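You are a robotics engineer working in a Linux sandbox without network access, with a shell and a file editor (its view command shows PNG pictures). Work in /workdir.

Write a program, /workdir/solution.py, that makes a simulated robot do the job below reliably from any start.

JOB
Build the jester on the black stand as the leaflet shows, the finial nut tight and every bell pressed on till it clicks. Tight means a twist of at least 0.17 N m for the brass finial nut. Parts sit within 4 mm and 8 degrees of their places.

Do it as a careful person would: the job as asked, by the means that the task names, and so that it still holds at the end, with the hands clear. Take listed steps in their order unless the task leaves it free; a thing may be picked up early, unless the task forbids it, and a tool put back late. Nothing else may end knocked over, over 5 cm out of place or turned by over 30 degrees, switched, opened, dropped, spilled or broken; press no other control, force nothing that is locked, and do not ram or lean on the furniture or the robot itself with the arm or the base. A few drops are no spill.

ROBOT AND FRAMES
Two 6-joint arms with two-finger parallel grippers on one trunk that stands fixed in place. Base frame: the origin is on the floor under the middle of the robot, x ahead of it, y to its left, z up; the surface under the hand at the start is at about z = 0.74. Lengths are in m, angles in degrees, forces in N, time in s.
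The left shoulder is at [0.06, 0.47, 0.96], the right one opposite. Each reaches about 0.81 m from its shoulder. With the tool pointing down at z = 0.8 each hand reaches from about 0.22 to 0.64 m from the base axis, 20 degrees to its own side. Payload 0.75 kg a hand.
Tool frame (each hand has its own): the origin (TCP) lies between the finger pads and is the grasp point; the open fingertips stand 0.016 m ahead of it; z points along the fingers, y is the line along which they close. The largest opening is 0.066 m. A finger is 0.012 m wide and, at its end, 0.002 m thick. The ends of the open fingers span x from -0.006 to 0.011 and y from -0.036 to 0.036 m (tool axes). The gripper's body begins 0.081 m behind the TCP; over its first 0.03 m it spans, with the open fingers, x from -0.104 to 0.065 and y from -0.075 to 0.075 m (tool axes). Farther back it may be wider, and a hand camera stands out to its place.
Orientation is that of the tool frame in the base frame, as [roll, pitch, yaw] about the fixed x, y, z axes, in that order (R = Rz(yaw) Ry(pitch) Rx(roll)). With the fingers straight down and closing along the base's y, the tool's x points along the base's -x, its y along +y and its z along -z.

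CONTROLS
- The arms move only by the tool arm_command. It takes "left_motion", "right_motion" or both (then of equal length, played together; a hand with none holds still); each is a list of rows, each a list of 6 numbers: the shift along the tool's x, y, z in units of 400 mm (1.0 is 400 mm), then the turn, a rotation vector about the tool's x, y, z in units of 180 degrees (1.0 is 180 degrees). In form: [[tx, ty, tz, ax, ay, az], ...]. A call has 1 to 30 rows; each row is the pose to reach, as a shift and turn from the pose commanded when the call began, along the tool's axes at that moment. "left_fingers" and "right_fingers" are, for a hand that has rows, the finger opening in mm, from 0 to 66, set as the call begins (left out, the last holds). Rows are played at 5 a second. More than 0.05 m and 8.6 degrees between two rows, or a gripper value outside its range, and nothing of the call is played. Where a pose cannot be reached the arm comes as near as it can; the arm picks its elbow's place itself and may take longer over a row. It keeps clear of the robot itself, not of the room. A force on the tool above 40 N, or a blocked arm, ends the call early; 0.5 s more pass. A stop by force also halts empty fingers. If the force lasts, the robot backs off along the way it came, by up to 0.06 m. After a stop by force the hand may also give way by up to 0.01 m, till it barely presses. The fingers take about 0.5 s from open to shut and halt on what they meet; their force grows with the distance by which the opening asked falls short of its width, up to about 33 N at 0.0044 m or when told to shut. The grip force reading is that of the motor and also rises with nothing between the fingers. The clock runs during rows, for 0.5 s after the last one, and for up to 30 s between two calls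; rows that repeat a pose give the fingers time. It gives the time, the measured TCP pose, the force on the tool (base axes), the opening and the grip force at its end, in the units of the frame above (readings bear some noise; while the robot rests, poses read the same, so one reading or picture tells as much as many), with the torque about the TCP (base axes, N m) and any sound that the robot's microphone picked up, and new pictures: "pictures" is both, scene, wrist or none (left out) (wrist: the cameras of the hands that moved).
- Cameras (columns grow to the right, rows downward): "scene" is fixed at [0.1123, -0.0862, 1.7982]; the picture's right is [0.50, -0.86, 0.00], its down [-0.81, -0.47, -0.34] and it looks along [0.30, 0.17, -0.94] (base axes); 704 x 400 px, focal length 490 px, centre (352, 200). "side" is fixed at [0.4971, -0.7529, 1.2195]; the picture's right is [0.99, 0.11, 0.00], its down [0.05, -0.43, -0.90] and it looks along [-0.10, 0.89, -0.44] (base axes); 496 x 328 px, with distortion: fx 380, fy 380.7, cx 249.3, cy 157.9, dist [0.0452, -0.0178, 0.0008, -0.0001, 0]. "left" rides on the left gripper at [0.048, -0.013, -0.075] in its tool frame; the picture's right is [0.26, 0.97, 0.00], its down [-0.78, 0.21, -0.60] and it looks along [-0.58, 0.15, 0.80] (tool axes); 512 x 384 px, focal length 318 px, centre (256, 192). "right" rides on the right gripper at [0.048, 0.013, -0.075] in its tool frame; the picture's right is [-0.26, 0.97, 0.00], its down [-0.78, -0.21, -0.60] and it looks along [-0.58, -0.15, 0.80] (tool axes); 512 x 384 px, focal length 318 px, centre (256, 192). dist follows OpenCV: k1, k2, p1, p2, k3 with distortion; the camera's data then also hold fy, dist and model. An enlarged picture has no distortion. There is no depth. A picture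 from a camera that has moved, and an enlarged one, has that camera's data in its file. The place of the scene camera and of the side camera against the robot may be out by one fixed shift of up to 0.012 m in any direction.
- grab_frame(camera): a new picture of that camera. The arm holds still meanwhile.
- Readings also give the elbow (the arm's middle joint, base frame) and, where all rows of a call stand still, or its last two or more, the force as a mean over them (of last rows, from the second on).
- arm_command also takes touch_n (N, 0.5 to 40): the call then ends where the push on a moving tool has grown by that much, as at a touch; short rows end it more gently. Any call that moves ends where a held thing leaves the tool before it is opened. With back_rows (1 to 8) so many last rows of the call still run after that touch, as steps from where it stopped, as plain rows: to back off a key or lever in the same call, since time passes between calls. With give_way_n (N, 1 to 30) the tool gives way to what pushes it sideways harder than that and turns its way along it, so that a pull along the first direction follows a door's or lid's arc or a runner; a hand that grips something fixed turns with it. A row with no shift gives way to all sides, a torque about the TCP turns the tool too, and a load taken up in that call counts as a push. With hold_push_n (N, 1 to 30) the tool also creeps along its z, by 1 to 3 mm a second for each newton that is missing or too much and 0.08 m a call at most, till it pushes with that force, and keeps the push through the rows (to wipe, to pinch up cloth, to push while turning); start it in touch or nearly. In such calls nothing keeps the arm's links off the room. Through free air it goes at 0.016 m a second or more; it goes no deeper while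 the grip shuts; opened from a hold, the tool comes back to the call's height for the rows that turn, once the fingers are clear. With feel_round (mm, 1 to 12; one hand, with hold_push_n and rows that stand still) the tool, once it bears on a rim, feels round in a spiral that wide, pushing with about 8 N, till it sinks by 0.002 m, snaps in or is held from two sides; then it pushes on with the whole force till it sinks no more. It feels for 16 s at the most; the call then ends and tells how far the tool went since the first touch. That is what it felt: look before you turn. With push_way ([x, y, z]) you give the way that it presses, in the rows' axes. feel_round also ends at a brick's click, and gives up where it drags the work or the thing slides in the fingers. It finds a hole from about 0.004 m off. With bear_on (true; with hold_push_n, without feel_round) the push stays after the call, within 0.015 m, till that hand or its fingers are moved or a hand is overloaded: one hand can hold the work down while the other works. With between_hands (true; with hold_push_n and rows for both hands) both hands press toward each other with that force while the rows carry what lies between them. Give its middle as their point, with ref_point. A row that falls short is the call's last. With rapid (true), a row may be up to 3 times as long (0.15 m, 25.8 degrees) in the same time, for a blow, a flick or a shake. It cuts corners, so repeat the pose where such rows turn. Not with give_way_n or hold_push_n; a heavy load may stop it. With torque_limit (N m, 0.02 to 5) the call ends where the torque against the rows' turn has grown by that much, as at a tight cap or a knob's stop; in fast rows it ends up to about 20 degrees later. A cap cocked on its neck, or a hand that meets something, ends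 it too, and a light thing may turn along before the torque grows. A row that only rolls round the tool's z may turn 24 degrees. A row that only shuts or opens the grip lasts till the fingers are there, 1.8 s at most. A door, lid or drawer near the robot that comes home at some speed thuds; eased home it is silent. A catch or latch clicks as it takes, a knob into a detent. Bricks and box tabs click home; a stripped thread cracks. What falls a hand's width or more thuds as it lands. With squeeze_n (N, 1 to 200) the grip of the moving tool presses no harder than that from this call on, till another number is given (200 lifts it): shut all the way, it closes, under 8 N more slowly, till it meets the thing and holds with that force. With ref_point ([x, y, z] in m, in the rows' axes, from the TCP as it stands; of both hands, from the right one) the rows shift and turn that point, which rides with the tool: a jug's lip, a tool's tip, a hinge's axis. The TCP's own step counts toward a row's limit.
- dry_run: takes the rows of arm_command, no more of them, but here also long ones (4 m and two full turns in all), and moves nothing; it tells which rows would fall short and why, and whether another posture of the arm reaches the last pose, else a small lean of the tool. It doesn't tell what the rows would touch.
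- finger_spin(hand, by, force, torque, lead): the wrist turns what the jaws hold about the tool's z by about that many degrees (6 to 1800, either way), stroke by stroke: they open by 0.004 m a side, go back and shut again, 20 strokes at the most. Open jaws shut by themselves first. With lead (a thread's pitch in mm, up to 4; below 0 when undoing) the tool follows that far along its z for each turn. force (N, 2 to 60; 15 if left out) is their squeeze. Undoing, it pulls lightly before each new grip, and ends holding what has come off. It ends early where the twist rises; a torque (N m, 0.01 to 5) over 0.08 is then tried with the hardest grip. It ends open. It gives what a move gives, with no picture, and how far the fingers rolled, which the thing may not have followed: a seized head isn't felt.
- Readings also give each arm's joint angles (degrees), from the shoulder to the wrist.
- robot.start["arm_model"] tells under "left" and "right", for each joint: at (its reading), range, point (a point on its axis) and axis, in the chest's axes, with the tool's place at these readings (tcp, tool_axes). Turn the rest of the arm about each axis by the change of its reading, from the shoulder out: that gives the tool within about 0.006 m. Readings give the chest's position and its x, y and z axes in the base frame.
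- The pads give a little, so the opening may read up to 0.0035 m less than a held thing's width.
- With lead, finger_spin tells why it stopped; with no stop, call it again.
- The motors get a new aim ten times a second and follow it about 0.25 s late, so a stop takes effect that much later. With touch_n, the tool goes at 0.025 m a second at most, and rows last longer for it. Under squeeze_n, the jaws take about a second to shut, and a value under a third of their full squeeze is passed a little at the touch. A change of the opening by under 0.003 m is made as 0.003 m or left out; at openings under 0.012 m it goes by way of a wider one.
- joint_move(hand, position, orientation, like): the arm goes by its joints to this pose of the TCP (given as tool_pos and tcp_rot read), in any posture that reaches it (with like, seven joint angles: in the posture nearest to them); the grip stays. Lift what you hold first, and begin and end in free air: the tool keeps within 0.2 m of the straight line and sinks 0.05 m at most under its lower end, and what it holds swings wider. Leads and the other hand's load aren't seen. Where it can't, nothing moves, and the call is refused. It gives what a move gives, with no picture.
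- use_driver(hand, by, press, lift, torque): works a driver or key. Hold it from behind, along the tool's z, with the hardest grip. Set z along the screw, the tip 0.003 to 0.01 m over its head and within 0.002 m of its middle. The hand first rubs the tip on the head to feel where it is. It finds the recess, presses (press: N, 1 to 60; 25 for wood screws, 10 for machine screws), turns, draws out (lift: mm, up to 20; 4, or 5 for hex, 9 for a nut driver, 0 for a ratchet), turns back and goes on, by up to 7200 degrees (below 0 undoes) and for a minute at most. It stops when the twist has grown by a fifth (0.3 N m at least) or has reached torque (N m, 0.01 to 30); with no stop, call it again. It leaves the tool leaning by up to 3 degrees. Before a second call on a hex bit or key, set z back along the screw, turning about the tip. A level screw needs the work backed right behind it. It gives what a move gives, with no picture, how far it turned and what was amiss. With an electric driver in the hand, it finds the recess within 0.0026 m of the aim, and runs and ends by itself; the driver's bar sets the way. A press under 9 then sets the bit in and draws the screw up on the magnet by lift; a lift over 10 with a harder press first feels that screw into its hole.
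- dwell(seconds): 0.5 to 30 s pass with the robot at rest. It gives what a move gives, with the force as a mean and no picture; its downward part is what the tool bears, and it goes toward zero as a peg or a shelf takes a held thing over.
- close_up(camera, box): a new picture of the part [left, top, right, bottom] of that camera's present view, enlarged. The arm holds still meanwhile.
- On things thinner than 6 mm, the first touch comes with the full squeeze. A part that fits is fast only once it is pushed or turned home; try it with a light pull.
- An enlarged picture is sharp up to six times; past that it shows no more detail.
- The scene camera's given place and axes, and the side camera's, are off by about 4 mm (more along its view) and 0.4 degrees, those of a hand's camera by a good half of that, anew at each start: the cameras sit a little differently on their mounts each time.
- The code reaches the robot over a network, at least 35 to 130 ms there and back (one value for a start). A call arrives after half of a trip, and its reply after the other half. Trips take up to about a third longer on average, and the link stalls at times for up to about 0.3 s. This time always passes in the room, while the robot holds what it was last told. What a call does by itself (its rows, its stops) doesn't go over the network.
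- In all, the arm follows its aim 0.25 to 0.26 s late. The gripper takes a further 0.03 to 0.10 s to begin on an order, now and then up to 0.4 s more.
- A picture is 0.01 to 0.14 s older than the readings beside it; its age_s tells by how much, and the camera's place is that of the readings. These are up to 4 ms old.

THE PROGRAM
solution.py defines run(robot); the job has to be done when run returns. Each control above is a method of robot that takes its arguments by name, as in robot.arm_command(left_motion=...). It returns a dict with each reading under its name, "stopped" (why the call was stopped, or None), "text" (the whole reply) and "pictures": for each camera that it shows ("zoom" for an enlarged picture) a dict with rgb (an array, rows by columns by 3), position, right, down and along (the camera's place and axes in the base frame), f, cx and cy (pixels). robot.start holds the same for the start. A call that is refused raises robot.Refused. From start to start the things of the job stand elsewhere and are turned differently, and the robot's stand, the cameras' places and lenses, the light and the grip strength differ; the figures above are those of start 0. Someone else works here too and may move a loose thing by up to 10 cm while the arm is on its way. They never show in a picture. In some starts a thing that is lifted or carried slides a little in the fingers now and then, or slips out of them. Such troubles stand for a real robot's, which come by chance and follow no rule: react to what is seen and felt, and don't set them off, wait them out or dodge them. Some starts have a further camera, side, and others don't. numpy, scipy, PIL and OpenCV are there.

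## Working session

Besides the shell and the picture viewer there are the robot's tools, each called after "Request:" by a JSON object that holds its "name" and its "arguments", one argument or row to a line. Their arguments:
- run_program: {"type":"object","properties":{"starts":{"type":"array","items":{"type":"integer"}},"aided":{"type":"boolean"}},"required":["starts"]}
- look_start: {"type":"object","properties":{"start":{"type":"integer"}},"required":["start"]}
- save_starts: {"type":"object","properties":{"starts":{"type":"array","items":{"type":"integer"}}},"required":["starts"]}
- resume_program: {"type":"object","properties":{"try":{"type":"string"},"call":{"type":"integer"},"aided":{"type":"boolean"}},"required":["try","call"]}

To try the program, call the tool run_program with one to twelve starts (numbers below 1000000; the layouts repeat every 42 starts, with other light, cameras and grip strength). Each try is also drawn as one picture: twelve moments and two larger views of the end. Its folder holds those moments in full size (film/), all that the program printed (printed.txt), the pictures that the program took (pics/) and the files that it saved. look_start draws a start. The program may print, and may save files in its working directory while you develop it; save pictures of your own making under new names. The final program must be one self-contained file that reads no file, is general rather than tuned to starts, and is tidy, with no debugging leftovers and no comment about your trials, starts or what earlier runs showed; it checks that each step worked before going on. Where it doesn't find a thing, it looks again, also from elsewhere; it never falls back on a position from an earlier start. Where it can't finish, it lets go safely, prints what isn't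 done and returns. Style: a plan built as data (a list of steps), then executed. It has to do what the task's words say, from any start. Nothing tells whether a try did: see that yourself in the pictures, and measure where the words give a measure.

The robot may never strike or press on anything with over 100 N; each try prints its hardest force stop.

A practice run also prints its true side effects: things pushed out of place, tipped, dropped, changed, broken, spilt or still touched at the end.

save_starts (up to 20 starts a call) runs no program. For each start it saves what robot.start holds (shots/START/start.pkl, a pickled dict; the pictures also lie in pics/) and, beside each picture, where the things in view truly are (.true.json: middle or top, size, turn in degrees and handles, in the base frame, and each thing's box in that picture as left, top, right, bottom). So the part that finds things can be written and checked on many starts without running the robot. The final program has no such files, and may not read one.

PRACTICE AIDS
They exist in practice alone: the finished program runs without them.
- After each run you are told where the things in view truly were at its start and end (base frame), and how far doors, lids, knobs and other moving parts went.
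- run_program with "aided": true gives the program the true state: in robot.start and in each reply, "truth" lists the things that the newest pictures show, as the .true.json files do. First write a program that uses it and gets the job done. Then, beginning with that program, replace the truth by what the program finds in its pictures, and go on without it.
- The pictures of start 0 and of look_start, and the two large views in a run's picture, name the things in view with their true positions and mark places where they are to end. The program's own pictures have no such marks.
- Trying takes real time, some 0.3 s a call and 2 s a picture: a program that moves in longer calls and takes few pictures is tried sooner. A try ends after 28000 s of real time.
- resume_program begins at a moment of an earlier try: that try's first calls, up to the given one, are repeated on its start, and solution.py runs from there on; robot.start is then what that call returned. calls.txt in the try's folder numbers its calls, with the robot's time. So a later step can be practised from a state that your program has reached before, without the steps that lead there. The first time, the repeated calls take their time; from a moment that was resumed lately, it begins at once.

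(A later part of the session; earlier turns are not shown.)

```bash
cd /workdir && cat src/l_fitting.py src/n_plan.py
```

```text
# ---------------------------------------------------------------- measuring what is built

def follow_host(bench, host, pictures):
    """Notes where whole pictures show a built thing; tells whether they do."""
    tilt = 0 if host.kind is STAND else 2
    freedom = free([2.5 * MM, 2.5 * MM, tilt * MM], [tilt, tilt, 2 * tilt], about=host.middle - origin(host.pose))
    seen = bench.refit(host, freedom, pictures)
    if seen.share > 0.45 * host.kind.clarity:
        bench.move(host, seen.pose)
    return seen.share > 0.45 * host.kind.clarity


def follow_stand(bench, pictures):
    """Finds the stand with all that is on it in whole pictures, going out from where it was."""
    stand = bench.those(STAND)[0]
    before, steps = stand.pose, np.arange(-8, 9) * 13 * MM
    base = next((ruff for ruff in bench.those(RUFF) if ruff.host), stand)

    def refit(pose):
        bench.move(stand, pose)
        for _ in range(2):
            seen = bench.refit(base, free([4 * MM, 4 * MM, 0], [0, 0, 6 * (base is not stand)]), pictures)
            bench.move(stand, seen.pose @ inverse(base.pose) @ stand.pose)
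        return -seen.share, stand.pose

    for step in sorted(lattice(steps, steps, [0]), key=norm):
        yaws = range(-45, 45, 15) if base is not stand and norm(step) < 0.02 else [0]
        lack, pose = cheapest(refit(shift(step) @ before @ turn(Z, yaw * DEG)) for yaw in yaws)
        if -lack > 0.5 * base.kind.clarity:
            bench.move(stand, pose)
            return follow_face(bench, pictures)
    bench.move(stand, before)


def follow_face(bench, pictures):
    """Settles by the head's white half, if that is on, which of its four ways the stand is turned."""
    stand, lights, whites = bench.those(STAND)[0], [], []
    for head, picture in itertools.product([head for head in bench.those(HEAD) if head.host], pictures):
        uv = picture.pixels(4)
        faces = np.array([nearest_faces(picture, [(HEAD.shape, pose)], uv) for pose in head.pose @ spins(4)])
        seen = faces[0, 0] < nearest_faces(picture, bench.bodies(head) + picture.hands, uv)[0]
        lights.extend(sample(picture.rgb, uv).min(1)[seen])
        whites.extend(faces[:, 1, seen].T == WHITE)
    if lights:
        bench.move(stand, stand.pose @ spins(4)[np.argmax((lights - np.mean(lights)) @ whites)])


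def sight_host(bench, arm, host, mouth):
    """Measures where a built thing is, above all round its point that is to take the next one."""
    kind = host.kind
    for _ in range(2):
        point = carry(host.pose, mouth)
        whole, close = bench.views(arm, host, 42, point, 0.03 if kind is STAND else 0.022)
        if not follow_host(bench, host, whole):
            follow_stand(bench, whole)
        if norm(carry(host.pose, mouth) - point) < 8 * MM:
            break
    freedom = free([1.2 * MM, 1.2 * MM, 0.7 * MM], [0, 0, 6 if kind is STAND else 2])
    starts = host.pose @ turn(Z, np.arange(-45, 45, 15) * DEG) if kind is STAND else [host.pose]
    seen = bench.refit(host, freedom, close, starts)
    if seen.share < 0.4 * kind.clarity:
        raise Setback('the %s is not where it was' % kind.name)
    bench.move(host, seen.pose)


def is_seated(bench, arm, thing, host, seat):
    """Looks whether a thing is on its seat; notes its pose if it is near."""
    thing.pose = host.pose @ seat
    whole, close = bench.views(arm, thing, 45)
    follow_host(bench, host, whole)
    thing.pose = seat = host.pose @ seat
    seen = bench.refit(thing, free([1.5 * MM, 1.5 * MM, 3 * MM], 3, about=thing.middle - origin(seat)), close)
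    off = gap(seat, seen.pose) * np.r_[[1] * 5, thing.kind.symmetry != ROUND]
    thing.pose = seen.pose
    return seen.share > 0.45 * thing.kind.clarity and norm(off[:3]) < 3.5 * MM and norm(off[3:]) < 10 * DEG


# ---------------------------------------------------------------- fitting things on

HOVER = 0.012
WRIGGLES = np.array([4 * Z, -4 * Z, 3 * X, 3 * Y, -3 * X, -3 * Y, 8 * Z, -8 * Z]) * DEG


def align(bench, picture, thing):
    """Shifts a picture's camera so that it shows a thing where that is known to be; tells whether it shows it."""
    picture.slack = EXACT
    seen = bench.refit(thing, free([2 * MM, 2 * MM, 0], 0, picture.pose), [picture], shape=SLIT_BELLS.get(thing.kind))
    picture.pose = shift(origin(thing.pose - seen.pose)) @ picture.pose
    return seen.share > 0.5 * thing.kind.clarity and seen.length > 0.015


class Guide:
    """Moves a held thing along the vertical through its seat; heights count from there."""

    def __init__(self, bench, arm, place, host):
        self.bench, self.arm, self.thing, self.place, self.host = bench, arm, arm.held, place, host
        self.offset, self.twist = np.zeros(3), np.zeros(3)
        self.turn = self.first_grip = self.witness = None
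        arm.heard = ''

    @property
    def seat(self):
        return self.host.pose @ self.turn

    @property
    def point(self):
        return carry(self.arm.grip, self.place.tip)

    @property
    def miss(self):
        return carry(self.arm.pose, self.point) - carry(self.seat, self.place.tip)

    @property
    def height(self):
        return self.miss[2]

    @property
    def is_astray(self):
        """Whether the thing has slid off beside a small seat."""
        return self.host.kind is not STAND and norm(self.miss[:2]) > 5 * MM

    @property
    def is_deep(self):
        """Whether the thing is so far on that it may be let go."""
        return self.arm.clicked or self.height < min(self.place.entry - 8 * MM, 0.03) and not self.is_astray

    @property
    def slip(self):
        """How far the thing has tipped in the fingers since it was lined up."""
        return norm(self.arm.grip[:3, 2] - self.first_grip[:3, 2])

    def tool(self, height):
        tip = nudged(self.seat @ shift(self.place.tip), np.r_[self.offset + height * Z, self.twist])
        return tip @ shift(-self.place.tip) @ inverse(self.arm.grip)

    def line_up(self):
        """Brings the thing over its seat, and for a small seat the other hand's camera beside it."""
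        bench, arm, place, host = self.bench, self.arm, self.place, self.host
        cost, seat = Holds(bench, arm, self.thing, present_grasp(arm), host.pose @ place.turns, place.rise).best(0)
        if cost == np.inf or self.thing.kind in BELLS and arm.grip[2, 2] > -0.5:
            raise Setback('the %s cannot be seated as it is held' % self.thing.kind.name)
        self.turn, self.first_grip, self.witness = inverse(host.pose) @ seat, arm.grip, None
        bench.make_way_for(arm)
        bench.travel(arm, arm.chain.joints(self.tool(place.rise)))
        arm.settle(self.tool(place.entry + HOVER), -Z, self.point, 0.8 * MM)
        if host.kind is not STAND:
            other, mouth = bench.other(arm), carry(host.pose, place.mouth)
            across = unit(np.cross(Z, mouth - origin(arm.pose @ arm.chain.lens)))
            with contextlib.suppress(Setback):
                bench.view(other, host, across * np.sign(across @ (mouth - other.chain.shoulder)) - 0.6 * Z, mouth, 0.012)
                self.witness = other
        self.take_bearings()

    def take_bearings(self):
        """Sees how the thing sits in the fingers, and just where its seat is from there."""
        bench, arm, host = self.bench, self.arm, self.host
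        mouth, held = carry(host.pose, self.place.mouth), check_grip(bench, arm)
        pictures = [bench.shoot(arm) if host.kind is STAND else bench.shoot(arm, mouth, 0.022)]
        pictures[0].slack = EXACT
        side = self.witness and bench.shoot(self.witness, mouth + HOVER * Z, 0.03)
        if side and align(bench, side, self.thing):
            side.slack = MM
            fit_grip(bench, arm, [held, side])
            pictures += [side] * int(align(bench, side, self.thing))
        seen = bench.refit(host, free([1.2 * MM, 1.2 * MM, 0.9 * MM], [0, 0, 1]), pictures)
        if host.kind is RUFF:
            shifted = shift(np.outer([-8, -4, 0, 4], MM * Z)) @ host.pose
            other = bench.refit(host, free([MM, MM, 2 * MM], 2, about=mouth - origin(host.pose)), pictures, shifted)
            seen = other if other.merit > 1.5 * seen.merit else seen
        if seen.share > 0.5 * host.kind.clarity and host.kind is not STAND:
            bench.move(host, seen.pose)
        elif seen.share < 0.25 * host.kind.clarity and seen.length > 0.05 * seen.share:
            raise Setback('the %s has moved' % host.kind.name)

    def press(self, force):
        self.arm.exert(self.arm.q, self.point, np.outer([-force] * 3, Z))

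    def wriggle(self):
        """Turns the caught thing this way and that under a push; stays at a turn that lets it sink, if one does."""
        arm, height, twist = self.arm, self.height, self.twist
        self.offset = self.miss * [1, 1, 0]
        for self.twist in np.r_[twist + WRIGGLES, [twist]]:
            arm.play(arm.led(arm.line(self.tool(height)), arm.load(self.point, -8 * Z)))
            if self.height < height - 2 * MM:
                return True
        return False

    def urge(self, goal, forces):
        for force in forces:
            self.press(force)
            if self.height < goal + 1.4 * MM or self.arm.clicked or self.is_astray:
                return True
        return False

    def sink(self, height, stride):
        """Goes down stride by stride, pressing and wriggling where the thing hangs back; False if it is held up."""
        goal = self.height
        while goal > height and not self.is_astray:
            goal = max(height, min(goal, self.height) - stride)
            self.arm.glide(self.tool(goal), max(2 * MM, stride / 5))
            if self.height > goal + 2.5 * MM and not self.urge(goal, (6, 11)):
                caught = self.height < self.place.entry - 4 * MM
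                if caught and self.wriggle():
                    goal = self.height
                elif not (self.is_deep and self.urge(goal, (18, 25))):
                    return False
        return not self.is_astray

    def lift(self):
        self.arm.ease()
        self.arm.slide((self.place.entry + HOVER - self.height) * Z, 3 * MM)
        self.arm.take_aim()
        self.twist = np.zeros(3)
        self.take_bearings()
        if self.slip > 8 * DEG:
            self.line_up()

    def enter(self):
        """Gets the thing started: where it lands on the rim, it is lifted and tried at the next likeliest place."""
        entry, places = self.place.entry, lattice(*[np.arange(-4, 4.1, 0.25) * MM] * 2, [0])
        belief = np.exp(-dot(places, places) / (2 * (1.3 * MM) ** 2))
        for _ in range(9):
            self.offset = places[belief.argmax()]
            self.arm.settle(self.tool(entry + 4 * MM), -Z, self.point)
            if self.sink(max(0, entry - 22 * MM), 10 * MM if entry < 8 * MM else 7 * MM) or self.is_deep:
                return
            for tried in (self.offset, self.miss):
                belief *= 1 - 0.65 * np.exp(-(norm((places - tried)[:, :2], axis=1) / (1.1 * MM)) ** 4)
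            self.lift()
        raise Setback('the %s does not go on' % self.thing.kind.name)


def slide_home(guide):
    guide.enter()
    if not guide.sink(0, 15 * MM) and not guide.is_deep:
        raise Setback('the %s jams' % guide.thing.kind.name)
    for force in (6, 12):
        guide.press(force)


def press_bell(guide, hardest):
    """Presses ever harder, toward the host's own seat and tipping along with it, till the bell clicks or rolls."""
    arm, start = guide.arm, guide.arm.pose
    pinch = carry(start, PINCH)
    lever = pinch - origin(guide.host.pose)
    way = -Z - 0.5 * unit(lever)[2] * unit(lever * [1, 1, 0])
    for force, rocking in [(force, 0) for force in range(7, hardest + 1, 3)] + [(hardest - 2, 4)]:
        moved = carry(arm.pose, PINCH) - pinch
        tool = frame(np.cross(lever, moved) / dot(lever, lever), pinch + moved * Z) @ shift(-pinch) @ start
        sideways = np.r_[ring_of(rocking, 8 if rocking else 1), np.zeros((2, 2))] @ [X, Y]
        arm.exert(arm.chain.joints(tool), PINCH, force * way + sideways)
        if not arm.clicked and force > 7:
            check_grip(guide.bench, arm)
        if arm.clicked or guide.slip > 16 * DEG:
            return


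def click_on(guide):
    """Presses a bell on once the cameras show it square on its pin."""
    for attempt in range(6):
        guide.enter()
        if not guide.arm.clicked:
            guide.take_bearings()
            centred = norm(guide.miss[:2]) < (1.3 + 0.4 * attempt) * MM and guide.slip < 10 * DEG
            if centred and guide.height < guide.place.entry + (1 + attempt) * MM:
                press_bell(guide, 19 + 3 * min(attempt, 2))
        if guide.arm.clicked:
            return
        guide.lift()
    raise Setback('the %s does not click' % guide.thing.kind.name)


# ---------------------------------------------------------------- the plan

@dataclass
class Place:
    """A seat for a kind of thing in its host's frame; entry: the height over it at which the two first meet."""
    kind: Kind
    host: Kind
    seat: np.ndarray
    entry: float
    fasten: object = slide_home

    @property
    def tip(self):
        """The point of the thing that meets its host first."""
        return -TENON * MM * Z * (self.kind in HORNS)

    @property
    def mouth(self):
        """The point of the host that the tip meets."""
        return carry(self.seat, self.tip + self.entry * Z)

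    @property
    def rise(self):
        return self.entry + 0.018

    @property
    def turns(self):
        return self.seat @ spins(max(self.kind.symmetry, STAND.symmetry * (self.host is STAND)))


@dataclass
class Step:
    words: str
    action: object
    places: list


def on_post(kind, height):
    return [Place(kind, STAND, shift(height * MM * Z), (POST_TOP - height) * MM)]


def loose(bench, kind, place):
    """A loose thing of a kind: the one that is at the place already, or else the handiest."""
    if bench.misses(kind):
        look_for(bench, kind)
    return min((thing for thing in bench.those(kind) if not thing.host), key=lambda thing: (
        norm(origin(thing.pose) - place) > 0.015,
        thing.tries + norm(thing.middle - bench.nearest_arm(thing.middle).chain.shoulder)))


def measure_stand(bench):
    """Finds out how the square post is turned."""
    stand = loose(bench, STAND, origin(bench.mat))
    try:
        sight_host(bench, bench.nearest_arm(stand.middle), stand, 0.14 * Z)
    except Setback:
        bench.forget(stand)


def fell_into_place(bench, place, host):
    """Looks whether a thing that was lost over its place is there; tells whether that leaves nothing to do."""
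    seat = origin(host.pose @ place.seat)
    lost = [thing for thing in bench.phantoms if thing.kind is place.kind and norm((origin(thing.pose) - seat)[:2]) < 0.04]
    if lost and bench.misses(place.kind) and is_seated(bench, bench.nearest_arm(seat), lost[-1], host, place.seat):
        bench.phantoms.remove(lost[-1])
        bench.things.append(Thing(place.kind, lost[-1].pose, None if place.fasten is click_on else host))
        return place.fasten is not click_on
    return False


def fit_one(bench, place, host):
    """Fetches one thing, fastens it in its place and makes sure that it is there."""
    if fell_into_place(bench, place, host):
        return
    thing = loose(bench, place.kind, origin(host.pose @ place.seat))
    thing.tries += 1
    arm = fetch(bench, thing, host.pose @ place.turns, place.rise, lambda arm: sight_host(bench, arm, host, place.mouth))
    guide = Guide(bench, arm, place, host)
    guide.line_up()
    place.fasten(guide)
    arm.ease()
    let_go(arm)
    if thing.kind is HEAD:
        host.pose = guide.seat @ inverse(place.seat)
    thing.pose = host.pose @ place.seat
    if place.fasten is not click_on and not is_seated(bench, arm, thing, host, place.seat):
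        raise Setback('the %s is not in its place' % thing.kind.name)
    thing.host = host


PLAN = [
    Step('put the ruff on the post', fit_one, on_post(RUFF, 38)),
    Step('press the silver bells on the ruff', fit_one,
         [Place(SILVER_BELL, RUFF, shift(at * MM), PIN_LENGTH * MM, click_on) for at in RUFF_PINS]),
    Step('put the frill on the post', fit_one, on_post(FRILL, 54)),
    Step('put the head on the post', fit_one, on_post(HEAD, 67)),
    Step('put the crown on the post', fit_one, on_post(CROWN, 123)),
    Step('set the nut on the thread', fit_one, [Place(NUT, CROWN, shift(28 * MM * Z), 5 * MM)]),
    Step('screw the nut tight', screw_tight, [Place(NUT, CROWN, shift(22 * MM * Z), 6 * MM)]),
    Step('stand the horns in the crown', fit_one,
         [Place(kind, CROWN, spin @ shift(CROWN_HOLE * MM), TENON * MM) for kind, spin in zip(HORNS * 2, spins(4))]),
    Step('press the gold bells on the horns', fit_one,
         [Place(GOLD_BELL, horn, shift(HORN_PIN * MM), PIN_LENGTH * MM, click_on) for horn in HORNS]),
]


def free_hands(bench):
    """After a setback: backs off, and sets down what is still held."""
    for arm in sorted(bench.arms, key=lambda arm: bool(arm.held)):
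        arm.fingers(0 if arm.held else None)
        if arm.held and arm.width < 3 * MM:
            thing, arm.held = arm.held, None
            bench.forget(thing)
        if arm.held:
            lift_off(bench, arm)
            with contextlib.suppress(Setback):
                check_grip(bench, arm)
            set_down(bench, arm)
        elif Room(bench, arm).clearance(arm.q, arm.width) < 0.012:
            let_go(arm)
        arm.take_aim()


def stand_back(bench):
    free_hands(bench)
    for arm in bench.arms:
        bench.park(arm)


def persist(bench, action, *arguments, tries=12):
    """Does something, starting afresh with free hands after each setback; tells whether it got done."""
    for bench.setbacks in range(tries):
        try:
            if bench.setbacks:
                free_hands(bench)
            action(bench, *arguments)
            return True
        except (Setback, bench.robot.Refused) as setback:
            print('Setback:', setback)
    return False


def carry_out(bench, step):
    """Fills a step's places, the farthest first, as the nearer things would be in the way."""
    shoulder = bench.nearest_arm(bench.those(STAND)[0].middle).chain.shoulder
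    jobs = [(place, host) for place in step.places for host in bench.those(place.host)]
    jobs.sort(key=lambda job: -norm(origin(job[1].pose @ job[0].seat) - shoulder))
    return all(persist(bench, step.action, *job) for job in jobs)


def run(robot):
    bench, to_do = Bench(robot), list(PLAN)
    if persist(bench, survey, tries=2) and persist(bench, measure_stand):
        while to_do and carry_out(bench, to_do[0]):
            print('Done:', to_do.pop(0).words)
    persist(bench, stand_back, tries=3)
    for step in to_do:
        print('Not done:', step.words)
```

```bash
cd /workdir && cat src/h_search.py src/j_survey.py src/m_nut.py
```

```text
# ---------------------------------------------------------------- finding things

SEARCHED = np.array([[-0.185, -0.66], [0.36, 0.6]])


def attitudes(kind, lean):
    """Turns that cover the ways in which a kind of thing may lie, if it leans no more than so far."""
    spins = [0] if kind.symmetry == ROUND else range(0, 360 // kind.symmetry, 30 if lean else 10)
    leans = [(0, 0)] + list(itertools.product(range(0, 360, 30), range(30, lean + 1, 30)))
    heading, tilt, spin = np.array([way + (spin,) for way in leans for spin in spins]).T * DEG
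    return turn(Z, heading) @ turn(Y, tilt) @ turn(Z, spin)


def distinct(poses, count, degrees):
    """The first so many poses that differ in their turn."""
    chosen = []
    while len(poses) and len(chosen) < count:
        chosen.append(poses[0])
        poses = poses[norm(gap(poses[0], poses)[:, 3:], axis=1) > degrees * DEG]
    return np.array(chosen)


def play_of(kind, metres, degrees, tilting=True):
    """The sizes of the likely shifts and turns of a resting thing, in its own axes."""
    tilt = min(degrees, kind.lean / 2) * tilting
    return [metres, metres, metres * tilt / degrees], [tilt, tilt, degrees * (kind.symmetry != ROUND)]


def look_alikes(kind, pose):
    """The poses that may be taken for this one from afar."""
    middle = kind.shape.middle
    if kind.symmetry == ROUND:
        return shift(carry(pose, middle)) @ attitudes(kind, kind.lean) @ shift(-middle)
    if kind in HORNS:
        roll, flip = lattice(range(0, 360, 45), [0, 180]).T * DEG
        heart = HORN_PIN * MM / 2
        return pose @ shift(heart) @ turn(unit(heart), roll) @ turn(Y, flip) @ shift(-heart)
    return pose @ turn(Z, np.arange(0, 360 / kind.symmetry, 15) * DEG)


def best_fit(kind, poses, metres, degrees, pictures, others):
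    fits = [fit(kind.shape, pose, free(*play_of(kind, metres, degrees), pose, swing(pose, kind.shape.middle)),
                pictures, others) for pose in poses]
    return max(fits, key=lambda f: f.share ** 2 * f.length * (1.15 if f.pose[2, 2] > 0.98 else 1))


class Search:
    """Finds things by their paints in whole pictures, leaving out what is known already."""

    def __init__(self, bench, pictures):
        self.bench, self.pictures = bench, pictures
        self.votes = [self.paint_votes(picture) for picture in pictures]
        for thing in bench.things:
            self.explain(thing)

    def paint_votes(self, picture):
        """For each paint and pixel, whether a thing of that paint is there (100), is not (-100) or is hidden (0)."""
        places = picture.on_level(picture.pixels(1), MAT_Z).reshape(picture.rgb.shape)
        plan = carry(inverse(self.bench.mat), places)[..., :2]
        seen = ~picture.covered(picture.hands) & (plan[..., 0] > SEARCHED[0, 0])
        colours = picture.blurred(1.4)
        logs = np.log(colours + 12)
        surroundings = cv2.medianBlur(np.minimum(colours * 0.7, 255).astype(np.uint8), 45) / 0.7
        foreign = np.ones(seen.shape)
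        for ground in (self.bench.on_mat(places, -10 * MM), ~self.bench.on_mat(places, 3 * MM)):
            near = ground & seen & (abs(plan) < MAT_HALF + 0.06).all(-1)
            if near.any():
                change = logs[ground] - np.median(logs[near], 0)
                foreign[ground] *= np.maximum(ramp(np.ptp(change, axis=1), 0.1, 0.2),
                                              ramp(abs(change[:, 1] + 0.1), 0.35, 0.5))
        foreign = np.maximum(foreign, ramp(norm(logs - np.log(surroundings + 12), axis=-1), 0.12, 0.3))
        likeness = likenesses(colours) * foreign
        light, patch = logs[..., 1], np.ones((9, 9))
        glints = cv2.morphologyEx(light, cv2.MORPH_CLOSE, patch) - cv2.morphologyEx(light, cv2.MORPH_OPEN, patch)
        likeness[SILVER] = (ramp(cv2.dilate(glints, patch), 0.2, 0.4) * ramp(np.ptp(logs, axis=-1), 0.4, 0.25)
                            * ramp(cv2.dilate(colours[..., 1], patch), 110, 150))
        return ((200 * likeness - 100) * seen).astype(np.int8)

    def explain(self, thing):
        """Takes away the votes where a thing is, but for those of a horn that may lie on it."""
        for picture, votes in zip(self.pictures, self.votes):
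            covered = picture.covered([thing.body])
            for paint in PAINTS:
                horn = paint in (RED, GREEN) and paint != thing.kind.paint
                votes[paint, covered] = np.maximum(votes[paint, covered], -40) if horn else 0

    def poll(self, paint, points):
        """Each picture's votes for a paint at a stack of points."""
        for picture, votes in zip(self.pictures, self.votes):
            uv = picture.project(points)
            columns, rows = np.moveaxis(np.clip(uv + 0.5, 0, picture.size - 1).astype(int), -1, 0)
            yield picture, votes[paint, rows, columns] * picture.shows(uv, 0) / 100

    def places(self, kind, height):
        """Places where the pictures agree on a patch of the kind's paint, the clearest first."""
        cell = 4 * MM
        xs, ys = (np.arange(low, high, cell) for low, high in SEARCHED.T)
        found = []
        for level in (0.003, 0.02, 0.045) if kind in HORNS else (height,):
            points = carry(self.bench.mat, np.stack(np.broadcast_arrays(xs[:, None], ys, level), -1))
            votes = np.array([votes for _, votes in self.poll(kind.paint, points)])
            width = np.clip(0.25 * kind.shape.radius, 4 * MM, 20 * MM) / cell
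            ayes, cast = (cv2.GaussianBlur(v.sum(0), (0, 0), width) for v in (np.maximum(votes, 0), abs(votes)))
            shares = ayes / (cast + 0.7)
            shares -= 0.8 * cv2.GaussianBlur(shares, (0, 0), 4 * width)
            peaks = (shares > 0.12) & (shares >= cv2.dilate(shares, np.ones((5, 5))))
            found += zip(shares[peaks], points[peaks])
        return [point for _, point in sorted(found, key=lambda place: -place[0])]

    def match(self, kind, poses, count, tilting):
        """Moves the most promising poses about till the shape's paints cover most votes."""
        shape, random = kind.shape, np.random.default_rng(0)
        paints = shape.paints[shape.skin_faces]
        picked = random.choice(np.nonzero((paints == kind.paint) | (kind.lean > 90))[0], 200)
        points, normals = shape.skin[picked], shape.normals[shape.skin_faces[picked]]
        paints = np.where(np.isin(paints[picked], (kind.paint, DARK)), paints[picked], ANY)

        def marks(poses):
            places, facing, total = carry(poses, points), swing(poses, normals), 0
            for picture, votes in self.poll(paints, places):
                sights = origin(picture.pose) - places
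                total = total + (votes * np.maximum(dot(facing, sights), 0) / dot(sights, sights) ** 1.5).sum(-1)
            return total

        poses = distinct(poses[np.argsort(-marks(poses))], 3 * count, 40 if kind.lean > 90 else 5)
        metres, degrees = play_of(kind, 0.08 * shape.radius, 10, tilting)
        for scale in (1, 0.8, 0.6, 0.4, 0.25):
            steps = np.r_[[np.zeros(6)], random.normal(size=(30, 6))] * scale
            moves = frame(steps[:, 3:] * degrees * DEG, steps[:, :3] * metres + shape.middle) @ shift(-shape.middle)
            trials = poses[:, None] @ moves
            results = marks(trials)
            poses = trials[range(len(poses)), results.argmax(1)]
        return distinct(poses[np.argsort(-results.max(1))], count, 25)

    def candidate(self, kind, place, heart):
        """The best fit of a kind of thing whose paint has its heart near a place."""
        upright = shift(np.r_[place[:2], self.bench.floor(place) + heart[2]]) @ attitudes(kind, 0) @ shift(-heart)
        if kind is LEAFLET:
            x, y, yaw = lattice(np.arange(0.17, 0.33, 0.02), np.arange(-0.3, 0.31, 0.03), range(-24, 25, 8)).T
            upright = self.bench.mat @ shift(np.c_[x, y, 0 * x + TABLE_Z - MAT_Z]) @ turn(Z, yaw * DEG)
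        if kind.symmetry == ROUND:
            poses = upright
        elif kind in HORNS:
            poses = self.match(kind, shift(place) @ attitudes(kind, kind.lean) @ shift(-heart), 5, True)
        else:
            poses = self.match(kind, upright, 2, False)
        if kind is HEAD:
            poses = np.r_[poses, self.match(kind, shift(place) @ attitudes(kind, kind.lean) @ shift(-heart), 2, True)]
        pictures = [picture for picture, vote in self.poll(kind.paint, place) if vote or kind.shape.radius > 0.03]
        return best_fit(kind, poses, 3.5 * MM, 5, pictures, self.bench.bodies())

    def find(self, kind):
        """Adds the likeliest further thing of a kind to the bench, if there is one."""
        heart = kind.shape.skin[kind.shape.paints[kind.shape.skin_faces] == kind.paint].mean(0)
        tried, fits = [], []
        for place in self.places(kind, heart[2]):
            if len(tried) < 5 and all(norm(place - other) > 15 * MM for other in tried):
                tried.append(place)
                fits.append(self.candidate(kind, place, heart))
                fits[-1].share *= not self.bench.is_taken(carry(fits[-1].pose, kind.shape.middle))
                fits[-1].share *= 0.85 ** (len(fits) - 1)
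                for phantom in self.bench.phantoms:
                    if phantom.kind is kind and norm(origin(phantom.pose - fits[-1].pose)) < 12 * MM:
                        fits[-1].share *= 0.7
                if fits[-1].share > 0.55 * kind.clarity:
                    break
        best = max(fits, key=lambda f: f.share, default=None)
        if best and best.share > 0.25 * kind.clarity:
            self.bench.things.append(Thing(kind, best.pose))
            self.explain(self.bench.things[-1])


# ---------------------------------------------------------------- looking over the bench

OUTLOOKS = {'left': [(0, 0.2, 0), (-0.04, 0.33, 80), (0.04, 0.3, 155), (-0.05, 0.08, -80), (0.03, 0.25, -155),
                     (0.02, -0.05, 40)],
            'right': [(-0.04, -0.1, 0), (0.12, -0.2, 80), (0.05, -0.3, 155), (-0.05, -0.33, -80),
                      (-0.03, -0.17, -155), (0.12, -0.38, -40)]}


def locate_mat(bench):
    for arm in bench.arms:
        arm.take_aim()
        bench.park(arm)
    shots = [reply['pictures']['scene'] for reply in (bench.robot.start, bench.robot.grab_frame(camera='scene'))]
    between_arms = lattice(np.arange(0.36, 0.58, 0.01), np.arange(-0.2, 0.3, 0.01), [MAT_Z])
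    gain = Picture(shots[1], stated_pose(shots[1])).balance(between_arms)
    bench.mat, share = find_mat([Picture(shot, stated_pose(shot), gain) for shot in shots])
    if share < 0.3:
        raise Setback('the mat is not in sight')


def calibrate(bench, arm):
    """Calibrates an arm on the mat's grid and its camera on its fingers; returns the pictures taken."""
    chain, pictures, postures = arm.chain, [], []
    for x, y, roll in OUTLOOKS[arm.side]:
        bench.overlook(arm, carry(bench.mat, [x, y, 0]), roll * DEG)
        if not pictures:
            places = lattice(np.arange(-0.14, 0.14, 0.005), np.arange(-0.38, 0.38, 0.005), [0])
            arm.gain = arm.gain * bench.shoot(arm).balance(carry(bench.mat, places))
        pictures.append(bench.sight_grid(arm))
        postures.append(arm.q)
    if len(arm.sightings) < 4:
        raise Setback('the %s camera does not make out the grid' % arm.side)
    from_tool = [Picture(picture.data, chain.mount, arm.gain, slack=0.) for picture in pictures]
    fingers = fit(OPEN, np.eye(4), free(2 * MM, 0.25, about=origin(chain.mount)), from_tool)
    chain.fix_camera(inverse(fingers.pose) @ chain.mount)
    chain.calibrate(arm.sightings)
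    for picture, q in zip(pictures, postures):
        picture.pose, picture.hands[:2] = chain.predict(q)[0], arm.bodies(q)[:2]
    bench.park(arm)
    return pictures


def survey(bench):
    locate_mat(bench)
    take_stock(bench, [picture for arm in bench.arms for picture in calibrate(bench, arm)])


def take_stock(bench, pictures):
    """Looks in the pictures for all the things that are not known."""
    search = Search(bench, pictures)
    for number, kind in enumerate(STOCK):
        if len(bench.those(kind)) == STOCK[:number].count(kind):
            search.find(kind)


def look_for(bench, kind):
    """Looks round the place where a kind of thing was last missed, then ever wider, till a loose one is known."""
    missed = [thing.middle for thing in bench.phantoms if thing.kind is kind]
    rounds = [missed[-1] + np.c_[ring_of(0.06, 4), [0] * 4]] if missed and bench.setbacks < 2 else []
    rounds += [carry(bench.mat, lattice(xs, ys, [0])) for xs, ys in
               (([-0.07, 0.12], np.linspace(-0.4, 0.4, 6)), ([-0.1, 0.05, 0.2], np.linspace(-0.52, 0.48, 7)))]
    for points in rounds:
        pictures = []
        for number, point in enumerate(sorted(points, key=lambda point: point[1])):
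            arm = bench.nearest_arm(point)
            bench.make_way_for(arm)
            bench.overlook(arm, np.r_[point[:2], MAT_Z], wrapped(2.2 * number, 5.2))
            pictures.append(bench.sight_grid(arm))
        take_stock(bench, pictures)
        if any(not thing.host for thing in bench.those(kind)):
            return
    raise Setback('no %s is in sight' % kind.name)


def inspect(bench, thing):
    """Finds out from close by just how a loose thing lies; forgets it if it is not there."""
    kind, arm, supposed = thing.kind, bench.nearest_arm(thing.middle), thing.pose
    for _ in range(3):
        before, others = thing.middle, bench.bodies(thing)
        _, pictures = bench.views(arm, thing)
        seen = best_fit(kind, [thing.pose], 4 * MM, 8, pictures, others)
        for _ in range(1 + (kind in HORNS)):
            seen = best_fit(kind, look_alikes(kind, seen.pose), 2.5 * MM, 12, pictures, others)
        if seen.share < 0.25 * kind.clarity or kind in BELLS and bench.is_taken(carry(seen.pose, kind.shape.middle), thing):
            break
        thing.pose = seen.pose
        if seen.share > 0.62 * kind.clarity and norm(thing.middle - before) < 6 * MM:
            return
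    thing.pose = supposed
    bench.forget(thing)


# ---------------------------------------------------------------- the nut

LEAD = 1 * MM / (2 * np.pi)
TIGHT, AMPLY_TIGHT = 0.18, 0.25
TURNING_GRASPS = round_grasps(25, 9.5, 4.5, [0])[0]


class Turner:
    """Turns the nut about the post's axis in strokes, the hand leaning if it cannot stand upright there."""

    def __init__(self, bench, arm):
        self.bench, self.arm = bench, arm
        (self.stand,), (self.crown,), (self.nut,) = map(bench.those, (STAND, CROWN, NUT))
        room, angles, options = Room(bench, arm, bench.bodies(self.nut)), np.arange(0, -720, -7.5) * DEG, []
        for grasp in TURNING_GRASPS:
            lean = abs(grasp.frame[0, 2])
            self.grasp = shift(-grasp.frame[0, 3] * (lean < 0.01) * X) @ grasp.frame
            q = self.joints(angles)
            costs = np.where((leeway(q) > 4 * DEG) & (room.clearance(q, grasp.opening) > MM), strain(q), np.inf)
            for count in (25, 19, 14, 10, 7):
                means = np.lib.stride_tricks.sliding_window_view(costs, count).mean(1)
                options.append((0.5 * means.min() + 4 * lean + 30 / count, self.grasp, angles[means.argmin():][:count]))
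        self.cost, self.grasp, self.angles = cheapest(options)

    def tools(self, angles, heights=0.):
        return shift(origin(self.nut.pose) + np.multiply.outer(heights, Z)) @ turn(Z, angles) @ self.grasp

    def joints(self, angles, heights=0.):
        return self.arm.chain.joints(self.tools(angles, heights), rounds=5)

    def look(self):
        """Sees where the crown is now; returns the nut's height over it, and how far the crown has turned."""
        bench, crown, nut = self.bench, self.crown, self.nut
        pictures = [bench.shoot(self.arm, origin(nut.pose), 0.036)]
        seen = max((fit(CROWN.shape, pose, free([1.2 * MM, 1.2 * MM, 0], [0, 0, 3]), pictures, bench.bodies(crown))
                    for pose in crown.pose @ turn(Z, np.arange(10, -50, -5) * DEG)), key=lambda f: f.share)
        if seen.share < 0.45 * CROWN.clarity:
            raise Setback('the crown is not where it was')
        turned = -gap(crown.pose, seen.pose)[5]
        bench.move(self.stand, seen.pose @ inverse(crown.pose) @ self.stand.pose)
        nut.pose = shift(np.r_[crown.pose[:2, 3], nut.pose[2, 3]])
        nut.pose = bench.refit(nut, free([0, 0, 0.6 * MM], 0), pictures).pose
        return nut.pose[2, 3] - crown.pose[2, 3] - CROWN_HOLE[2] * MM, turned

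    def grip(self):
        self.arm.settle(self.tools(self.angles[0]), -Z, within=0.6 * MM)
        self.arm.fingers(0, 5)
        if self.arm.width < 18 * MM:
            raise Setback('the fingers missed the nut')

    def turn(self, angles, push):
        """Turns on, bearing down so that the stand stays; returns the motors' twist, their friction included."""
        arm, angles = self.arm, np.atleast_1d(angles)
        arm.play(arm.led(self.joints(angles, LEAD * (angles - self.angles[0])), arm.load(PINCH, -push * Z)))
        return -arm.wrench @ gap(*arm.chain.tool(self.joints(angles[-1] - np.array([0, DEG])), true=False)) / DEG

    def release(self):
        self.arm.ease()
        self.arm.fingers(TURNING_GRASPS.opening[0], 2)

    def turn_back(self, angle):
        self.arm.play(self.arm.led(self.joints(np.r_[angle, self.angles[self.angles >= angle][::-1]], MM)))
        self.arm.take_aim()

    def run_down(self):
        """Turns in long strokes till the nut is nearly down; returns how far it still has to go."""
        to_go = np.inf
        while True:
            height, turned = self.look()
            to_go = min(to_go, height)
            angles = self.angles[LEAD * (self.angles[0] - self.angles) < to_go - 0.5 * MM]
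            if len(angles) < 7 or turned > 15 * DEG:
                break
            self.grip()
            self.turn(angles, 4)
            self.release()
            self.turn_back(angles[-1])
            to_go -= 0.6 * LEAD * np.ptp(angles)
        if height > 2 * MM:
            raise Setback('the nut does not go down')
        return height

    def feel(self, push, enough):
        """Makes a short stroke step by step, till the twist is enough; returns the twists."""
        twists = []
        for angle in np.linspace(*self.angles[[0, 6]], 16)[1:]:
            twists.append(self.turn(angle, push))
            if len(twists) > 5 and np.median(twists[-3:]) > enough:
                break
        self.release()
        self.turn_back(angle)
        return twists

    def tighten(self, height):
        """Turns with the hardest grip till the twist is ample, or the fingers have slipped twice on the tight nut."""
        idle, twists = np.median(self.feel(0, np.inf)), [0]
        for _ in range(int((height + MM) / LEAD / np.ptp(self.angles[:7]))):
            self.grip()
            twists.append(median_filter(self.feel(7, idle + AMPLY_TIGHT), 3, mode='constant').max() - idle)
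            self.look()
            if twists[-1] > AMPLY_TIGHT or min(twists[-2:]) > TIGHT:
                return print('The nut is tight with %.2f N m' % max(twists))
        raise Setback('the nut does not get tight')


def screw_tight(bench, place, crown):
    turner = min((Turner(bench, arm) for arm in bench.arms), key=lambda turner: turner.cost)
    if turner.cost == np.inf:
        raise Setback('neither hand has room to turn the nut')
    arm = turner.arm
    sight_host(bench, arm, crown, origin(place.seat))
    tool = turner.tools(turner.angles[0])
    bench.travel(arm, arm.chain.joints(backed(tool, STAND_OFF)), TURNING_GRASPS.opening[0])
    arm.glide(backed(tool, 3 * MM))
    turner.tighten(turner.run_down())
    let_go(arm)
    follow_stand(bench, bench.views(arm, bench.those(HEAD)[0], 45, radius=0.07)[0])
```

```bash
cd /workdir && cat exp/trace.py exp/o.py b.sh ed.py mk.sh sum.sh f.sh; ls; ls exp
```

```text
import sys
_R=[None]; _t0=time.time(); STOP=None; PROFILE=False; RESUMES={}; SHOW=True
_print0=print
def print(*a): _print0('%4d'%_R[0].n,*a)
def _v(x): return '['+' '.join('%.1f'%v for v in x)+']'
def _name(shape): return ([k.name for k in STOCK if k.shape is shape]+['?'])[0]
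_fit=fit; _refit=Bench.refit
def refit(B,t,fr,pictures,poses=None,shape=None):
    f=_refit(B,t,fr,pictures,poses,shape); who=sys._getframe(1).f_code.co_name
    if who in ('close_on','sight_host','is_seated','follow_host','take_bearings','align','draw_out'):
        print('  ',who,t.kind.name,'%.2f'%f.share,_v(gap(t.pose,f.pose)/U6),'#%d'%_k[0])
        if SHOW and (who!='align' or f.share<.5*t.kind.clarity): show(who+' '+t.kind.name,pictures,[(shape or t.kind.shape,f.pose)],B.bodies(t))
    return f
Bench.refit=refit
_views=Bench.views
def views(s,*a,**k): r=list(_views(s,*a,**k)); s_last[:]=r; return r
s_last=[]; Bench.views=views
_inspect=inspect
def inspect(B,t):
    m=t.middle
    try: _inspect(B,t)
    finally:
      if s_last:
        f=_fit(*t.body,free(.1*MM,0),s_last[1],B.bodies(t),1); print('   inspect',t.kind.name,'%.2f'%f.share,_v(t.middle/MM),'moved %.1f tilt %.0f'%(norm(m-t.middle)/MM,np.arccos(min(1,t.pose[2,2]))/DEG),'#%d'%_k[0]); show('inspect',s_last[1],[t.body],B.bodies(t))
_cg=fit_grip
def fit_grip(B,a,ps):
    g=a.grip; t=a.held
    try: return _cg(B,a,ps)
    finally:
        sh=SLIT_BELLS.get(t.kind,t.kind.shape); f=_fit(sh,a.pose@a.grip,free(.1*MM,0),ps,B.bodies(t),1); d=shift(-PINCH)@a.grip@inverse(g)@shift(PINCH)
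        print('   grip%d %.2f'%(len(ps),f.share),_v(gap(np.eye(4),d)/U6),'w %.1f'%(a.width/MM),'#%d'%_k[0]); show('grip',ps,[(sh,a.pose@a.grip)],B.bodies(t))
_tb=Guide.take_bearings
def _bear(s): _tb(s); print('   bearings',_v(s.miss/MM),'slip %.0f'%(s.slip/DEG),'witness',bool(s.witness))
Guide.take_bearings=_bear
_wg=Guide.wriggle
def _wrig(s): r=_wg(s); print('    wriggle',r,_v(s.twist/DEG),_v(s.miss/MM)); return r
Guide.wriggle=_wrig
_fs=follow_stand
def follow_stand(B,ps):
    S=B.those(STAND)[0]; p=S.pose; _fs(B,ps); print('   follow_stand',_v(gap(p,S.pose)/U6),'#%d'%_k[0]); show('stand',ps,[t.body for t in B.things if t.host or t is S])
_co=close_on
def close_on(B,a,t,g,*x):
    T=t.pose@g.frame; print('  take',a.side,t.kind.name,'cost %.1f w %.0f/%.0f lean %.0f tilt %.0f'%(g.cost,g.width/MM,g.opening/MM,np.arccos(-T[2,2])/DEG,np.arcsin(abs(T[2,1]))/DEG),_v(carry(g.frame,PINCH)/MM))
    _co(B,a,t,g,*x); print('   shut w %.1f'%(a.width/MM),_v((carry(a.grip@g.frame,FINGERTIP)-FINGERTIP)/MM))
_sink=Guide.sink
def sink(s,h,*a):
    m=s.miss; r=_sink(s,h,*a); print('   sink',_v(m/MM),'->',_v(s.miss/MM),r,'F',_v(s.arm.force),'lean %.0f'%(np.arccos(-s.arm.pose[2,2])/DEG)); return r
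Guide.sink=sink
_press=Guide.press
def press(s,F): _press(s,F); print('    press',F,_v(s.miss/MM),'F',_v(s.arm.force))
Guide.press=press
def _wrap(name):
    f=globals()[name]
    def g(*a,**k): print(' ',name); return f(*a,**k)
    globals()[name]=g
for _n in ('set_down','hand_over','look_for','free_hands','draw_out'): _wrap(_n)
_af=open('arms.txt','w'); _note=Arm.note
def note(s,r):
    _note(s,r)
    if _R[0] and hasattr(s,'aim'): _af.write('%d %s q %s tip %s F %s w %.1f\n'%(_R[0].n,s.side[0],'['+' '.join('%.2f'%v for v in s.q/DEG)+']',_v(carry(s.pose,FINGERTIP)/MM),_v(s.force),s.width/MM)); _af.flush()
Arm.note=note
_play=Arm.play
def play(s,*a,**k):
    _play(s,*a,**k); _af.write('      %s goal-q %s tipgoal %s\n'%(sys._getframe(1).f_code.co_name,'['+' '.join('%.2f'%v for v in (s.goal-s.q)/DEG)+']',_v(carry(s.chain.tool(s.goal),FINGERTIP)/MM)))
Arm.play=play
class Halt(Exception): pass
MAXSET=99; _fh=free_hands; _ns=[0]
def free_hands(B):
    if sys._getframe(1).f_code.co_name=='stand_back': return _fh(B)
    _ns[0]+=1
    _save(B,B.robot,'setback')
    if _ns[0]>MAXSET: raise Halt
    _fh(B)
_fo=fit_one
def fit_one(B,place,host):
    if any(t.host and t.kind is place.kind and norm(origin(t.pose-host.pose@place.seat))<.01 for t in B.things): return
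    if STOP and place.kind.name.endswith(STOP): raise Halt
    print('FIT',place.kind.name,'t %.0f real %.0f'%(B.arms[0].reply['t'],time.time()-_t0)); _fo(B,place,host); B.arms[0].fingers(None,1); save(B,B.robot,place.kind.name)
_st=screw_tight
def screw_tight(B,place,host):
    if not getattr(B,'tight',0): print('SCREW t %.0f real %.0f'%(B.arms[0].reply['t'],time.time()-_t0)); _st(B,place,host); B.tight=1; B.arms[0].fingers(None,1); save(B,B.robot,'tight')
for _s in PLAN: _s.action=globals()[_s.action.__name__]
def _yaw(n): return ([t['yaw'] for t in _R[0].truth if n in t['name']]+[np.nan])[0]
_tl=Turner.look
def _look(s):
    sh=s.bench.shoot; ps=[]; s.bench.shoot=lambda *x: ps.append(sh(*x)) or ps[-1]
    try: h,t=_tl(s)
    finally: del s.bench.shoot; show('look',ps,[s.crown.body,s.nut.body],s.bench.bodies(s.crown,s.nut))
    print('   look %.0f lean %.0f h %.2f turned %.1f yaw %.1f'%(np.ptp(s.angles)/DEG,np.arcsin(s.grasp[0,2])/DEG,h/MM,t/DEG,azimuth(s.crown.pose[:3,0])/DEG),_v(origin(s.nut.pose)/MM),'TRUE nut %.1f crown %.1f stand %.1f'%(_yaw('nut'),_yaw('crown'),_yaw('stand')),'#%d'%(_k[0]-1)); return h,t
Turner.look=_look
_tf=Turner.feel
def _feel(s,p,e): r=_tf(s,p,e); print('   feel',p,' '.join('%.0f'%(100*t) for t in r)); return r
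Turner.feel=_feel
_ex=Arm.exert
def _exert(s,q,p,F):
    m=carry(s.pose,PINCH); _ex(s,q,p,F)
    if sys._getframe(1).f_code.co_name not in ('press',): print('    push',_v(F[0]),_v((carry(s.pose,PINCH)-m)/MM),'F',_v(s.force))
Arm.exert=_exert
_sv,_ms,_run,_Bench=survey,measure_stand,run,Bench
def survey(B):
    if not B.things: _sv(B); print('found',len(B.things))
def measure_stand(B):
    if not getattr(B,'measured',0): _ms(B); B.measured=1; B.arms[0].fingers(None,1); save(B,B.robot,'stand')
def resumed(robot):
    import glob
    t=robot.start['t']; n=os.getcwd().split('_start')[-1]
    dt,f=min((abs(float(open(f).read())-t),f[:-2]) for f in glob.glob(f'/workdir/runs/*_start{n}/ck_*.pkl.t'))
    print('RESUME',f,dt); assert dt<3
    globals()['RESUME']=f; return restore(robot)
_save=save
def save(B,robot,name): _save(B,robot,name); open(f'ck_{robot.n:04d}.pkl.t','w').write(str(B.arms[0].reply['t']))
def run(robot):
    robot=_R[0]=Spy(robot)
    if robot.start['t']>0:
        B=resumed(robot); Bench.__init__=lambda s,r: s.__dict__.update({'setbacks':0,'dice':np.random.default_rng(0),**B.__dict__})
    import cProfile,pstats; pr=cProfile.Profile(time.process_time)
    if PROFILE: pr.enable()
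    try: _run(robot)
    except Halt: pass
    except Exception: print(traceback.format_exc()); raise
    print('END real %.0f cpu %.0f'%(time.time()-_t0,time.process_time()))
    if PROFILE: pr.disable(); pr.dump_stats('prof')
MAXSET=7
cd /workdir; cat src/?_*.py exp/dev0.py "$@" > solution.py && python3 -c "import ast;ast.parse(open('solution.py').read())"
def sub(f,a,b):
    import glob
    f=glob.glob(f'/workdir/src/{f}_*.py')[0] if len(f)==1 else f
    s=open(f).read(); assert s.count(a)==1,(f,a,s.count(a)); open(f,'w').write(s.replace(a,b))
def cut(f,a,b,new):
    import glob
    f=glob.glob(f'/workdir/src/{f}_*.py')[0] if len(f)==1 else f
    s=open(f).read(); i=s.index(a); j=s.index(b,i) if b else len(s); open(f,'w').write(s[:i]+new+s[j:])
for n in "$@"; do timeout 560 python3 mock.py runs/036_start$n/ck_006?.pkl > m$n.txt 2>&1; done
for d in "$@"; do echo "== $d"; grep "Setb\|END\|Trace\|Error\|Not done\|tight with\|thud\|crack\|left the" $d/log.txt | cut -c1-130; done
echo "== $1"; sh lg.sh $1 $2 $3 | grep -v "CHECK\|align${4:+\\|$4}" | cut -c1-110
ar.sh
b.sh
e1.py
e2.py
e3.py
e4.py
ed.py
exp
f.sh
last.sh
lg.sh
lib.py
m0.py
m0.txt
m1.py
m1.txt
m2.py
m3.py
m3.txt
m4.py
m4.txt
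m5.py
m5.txt
m6.py
m6.txt
m7.py
m7.txt
m8.py
m8.txt
mk.sh
mock.py
mont.py
o1.txt
o2.txt
old
p1.py
p2.py
p3.py
p4.py
p5.py
p6.py
p7.py
pics
plot.py
q1.py
q2.py
q3.py
q4.py
q5.py
q6.py
q7.py
r1.py
r2.py
r3.py
r4.py
runs
s1.py
s2.py
s3.py
s4.py
s5.py
s6.py
shots
solution.py
src
src_033
start0
sum.sh
t1.py
v
xs.py
xs.sh
dev0.py
e1.py
e10.py
e11.py
e12.py
e13.py
e14.py
e15.py
e16.py
e17.py
e18.py
e19.py
e2.py
e20.py
e21.py
e3.py
e4.py
e5.py
e6.py
e7.py
e8.py
e9.py
h0.py
o.py
trace.py
```

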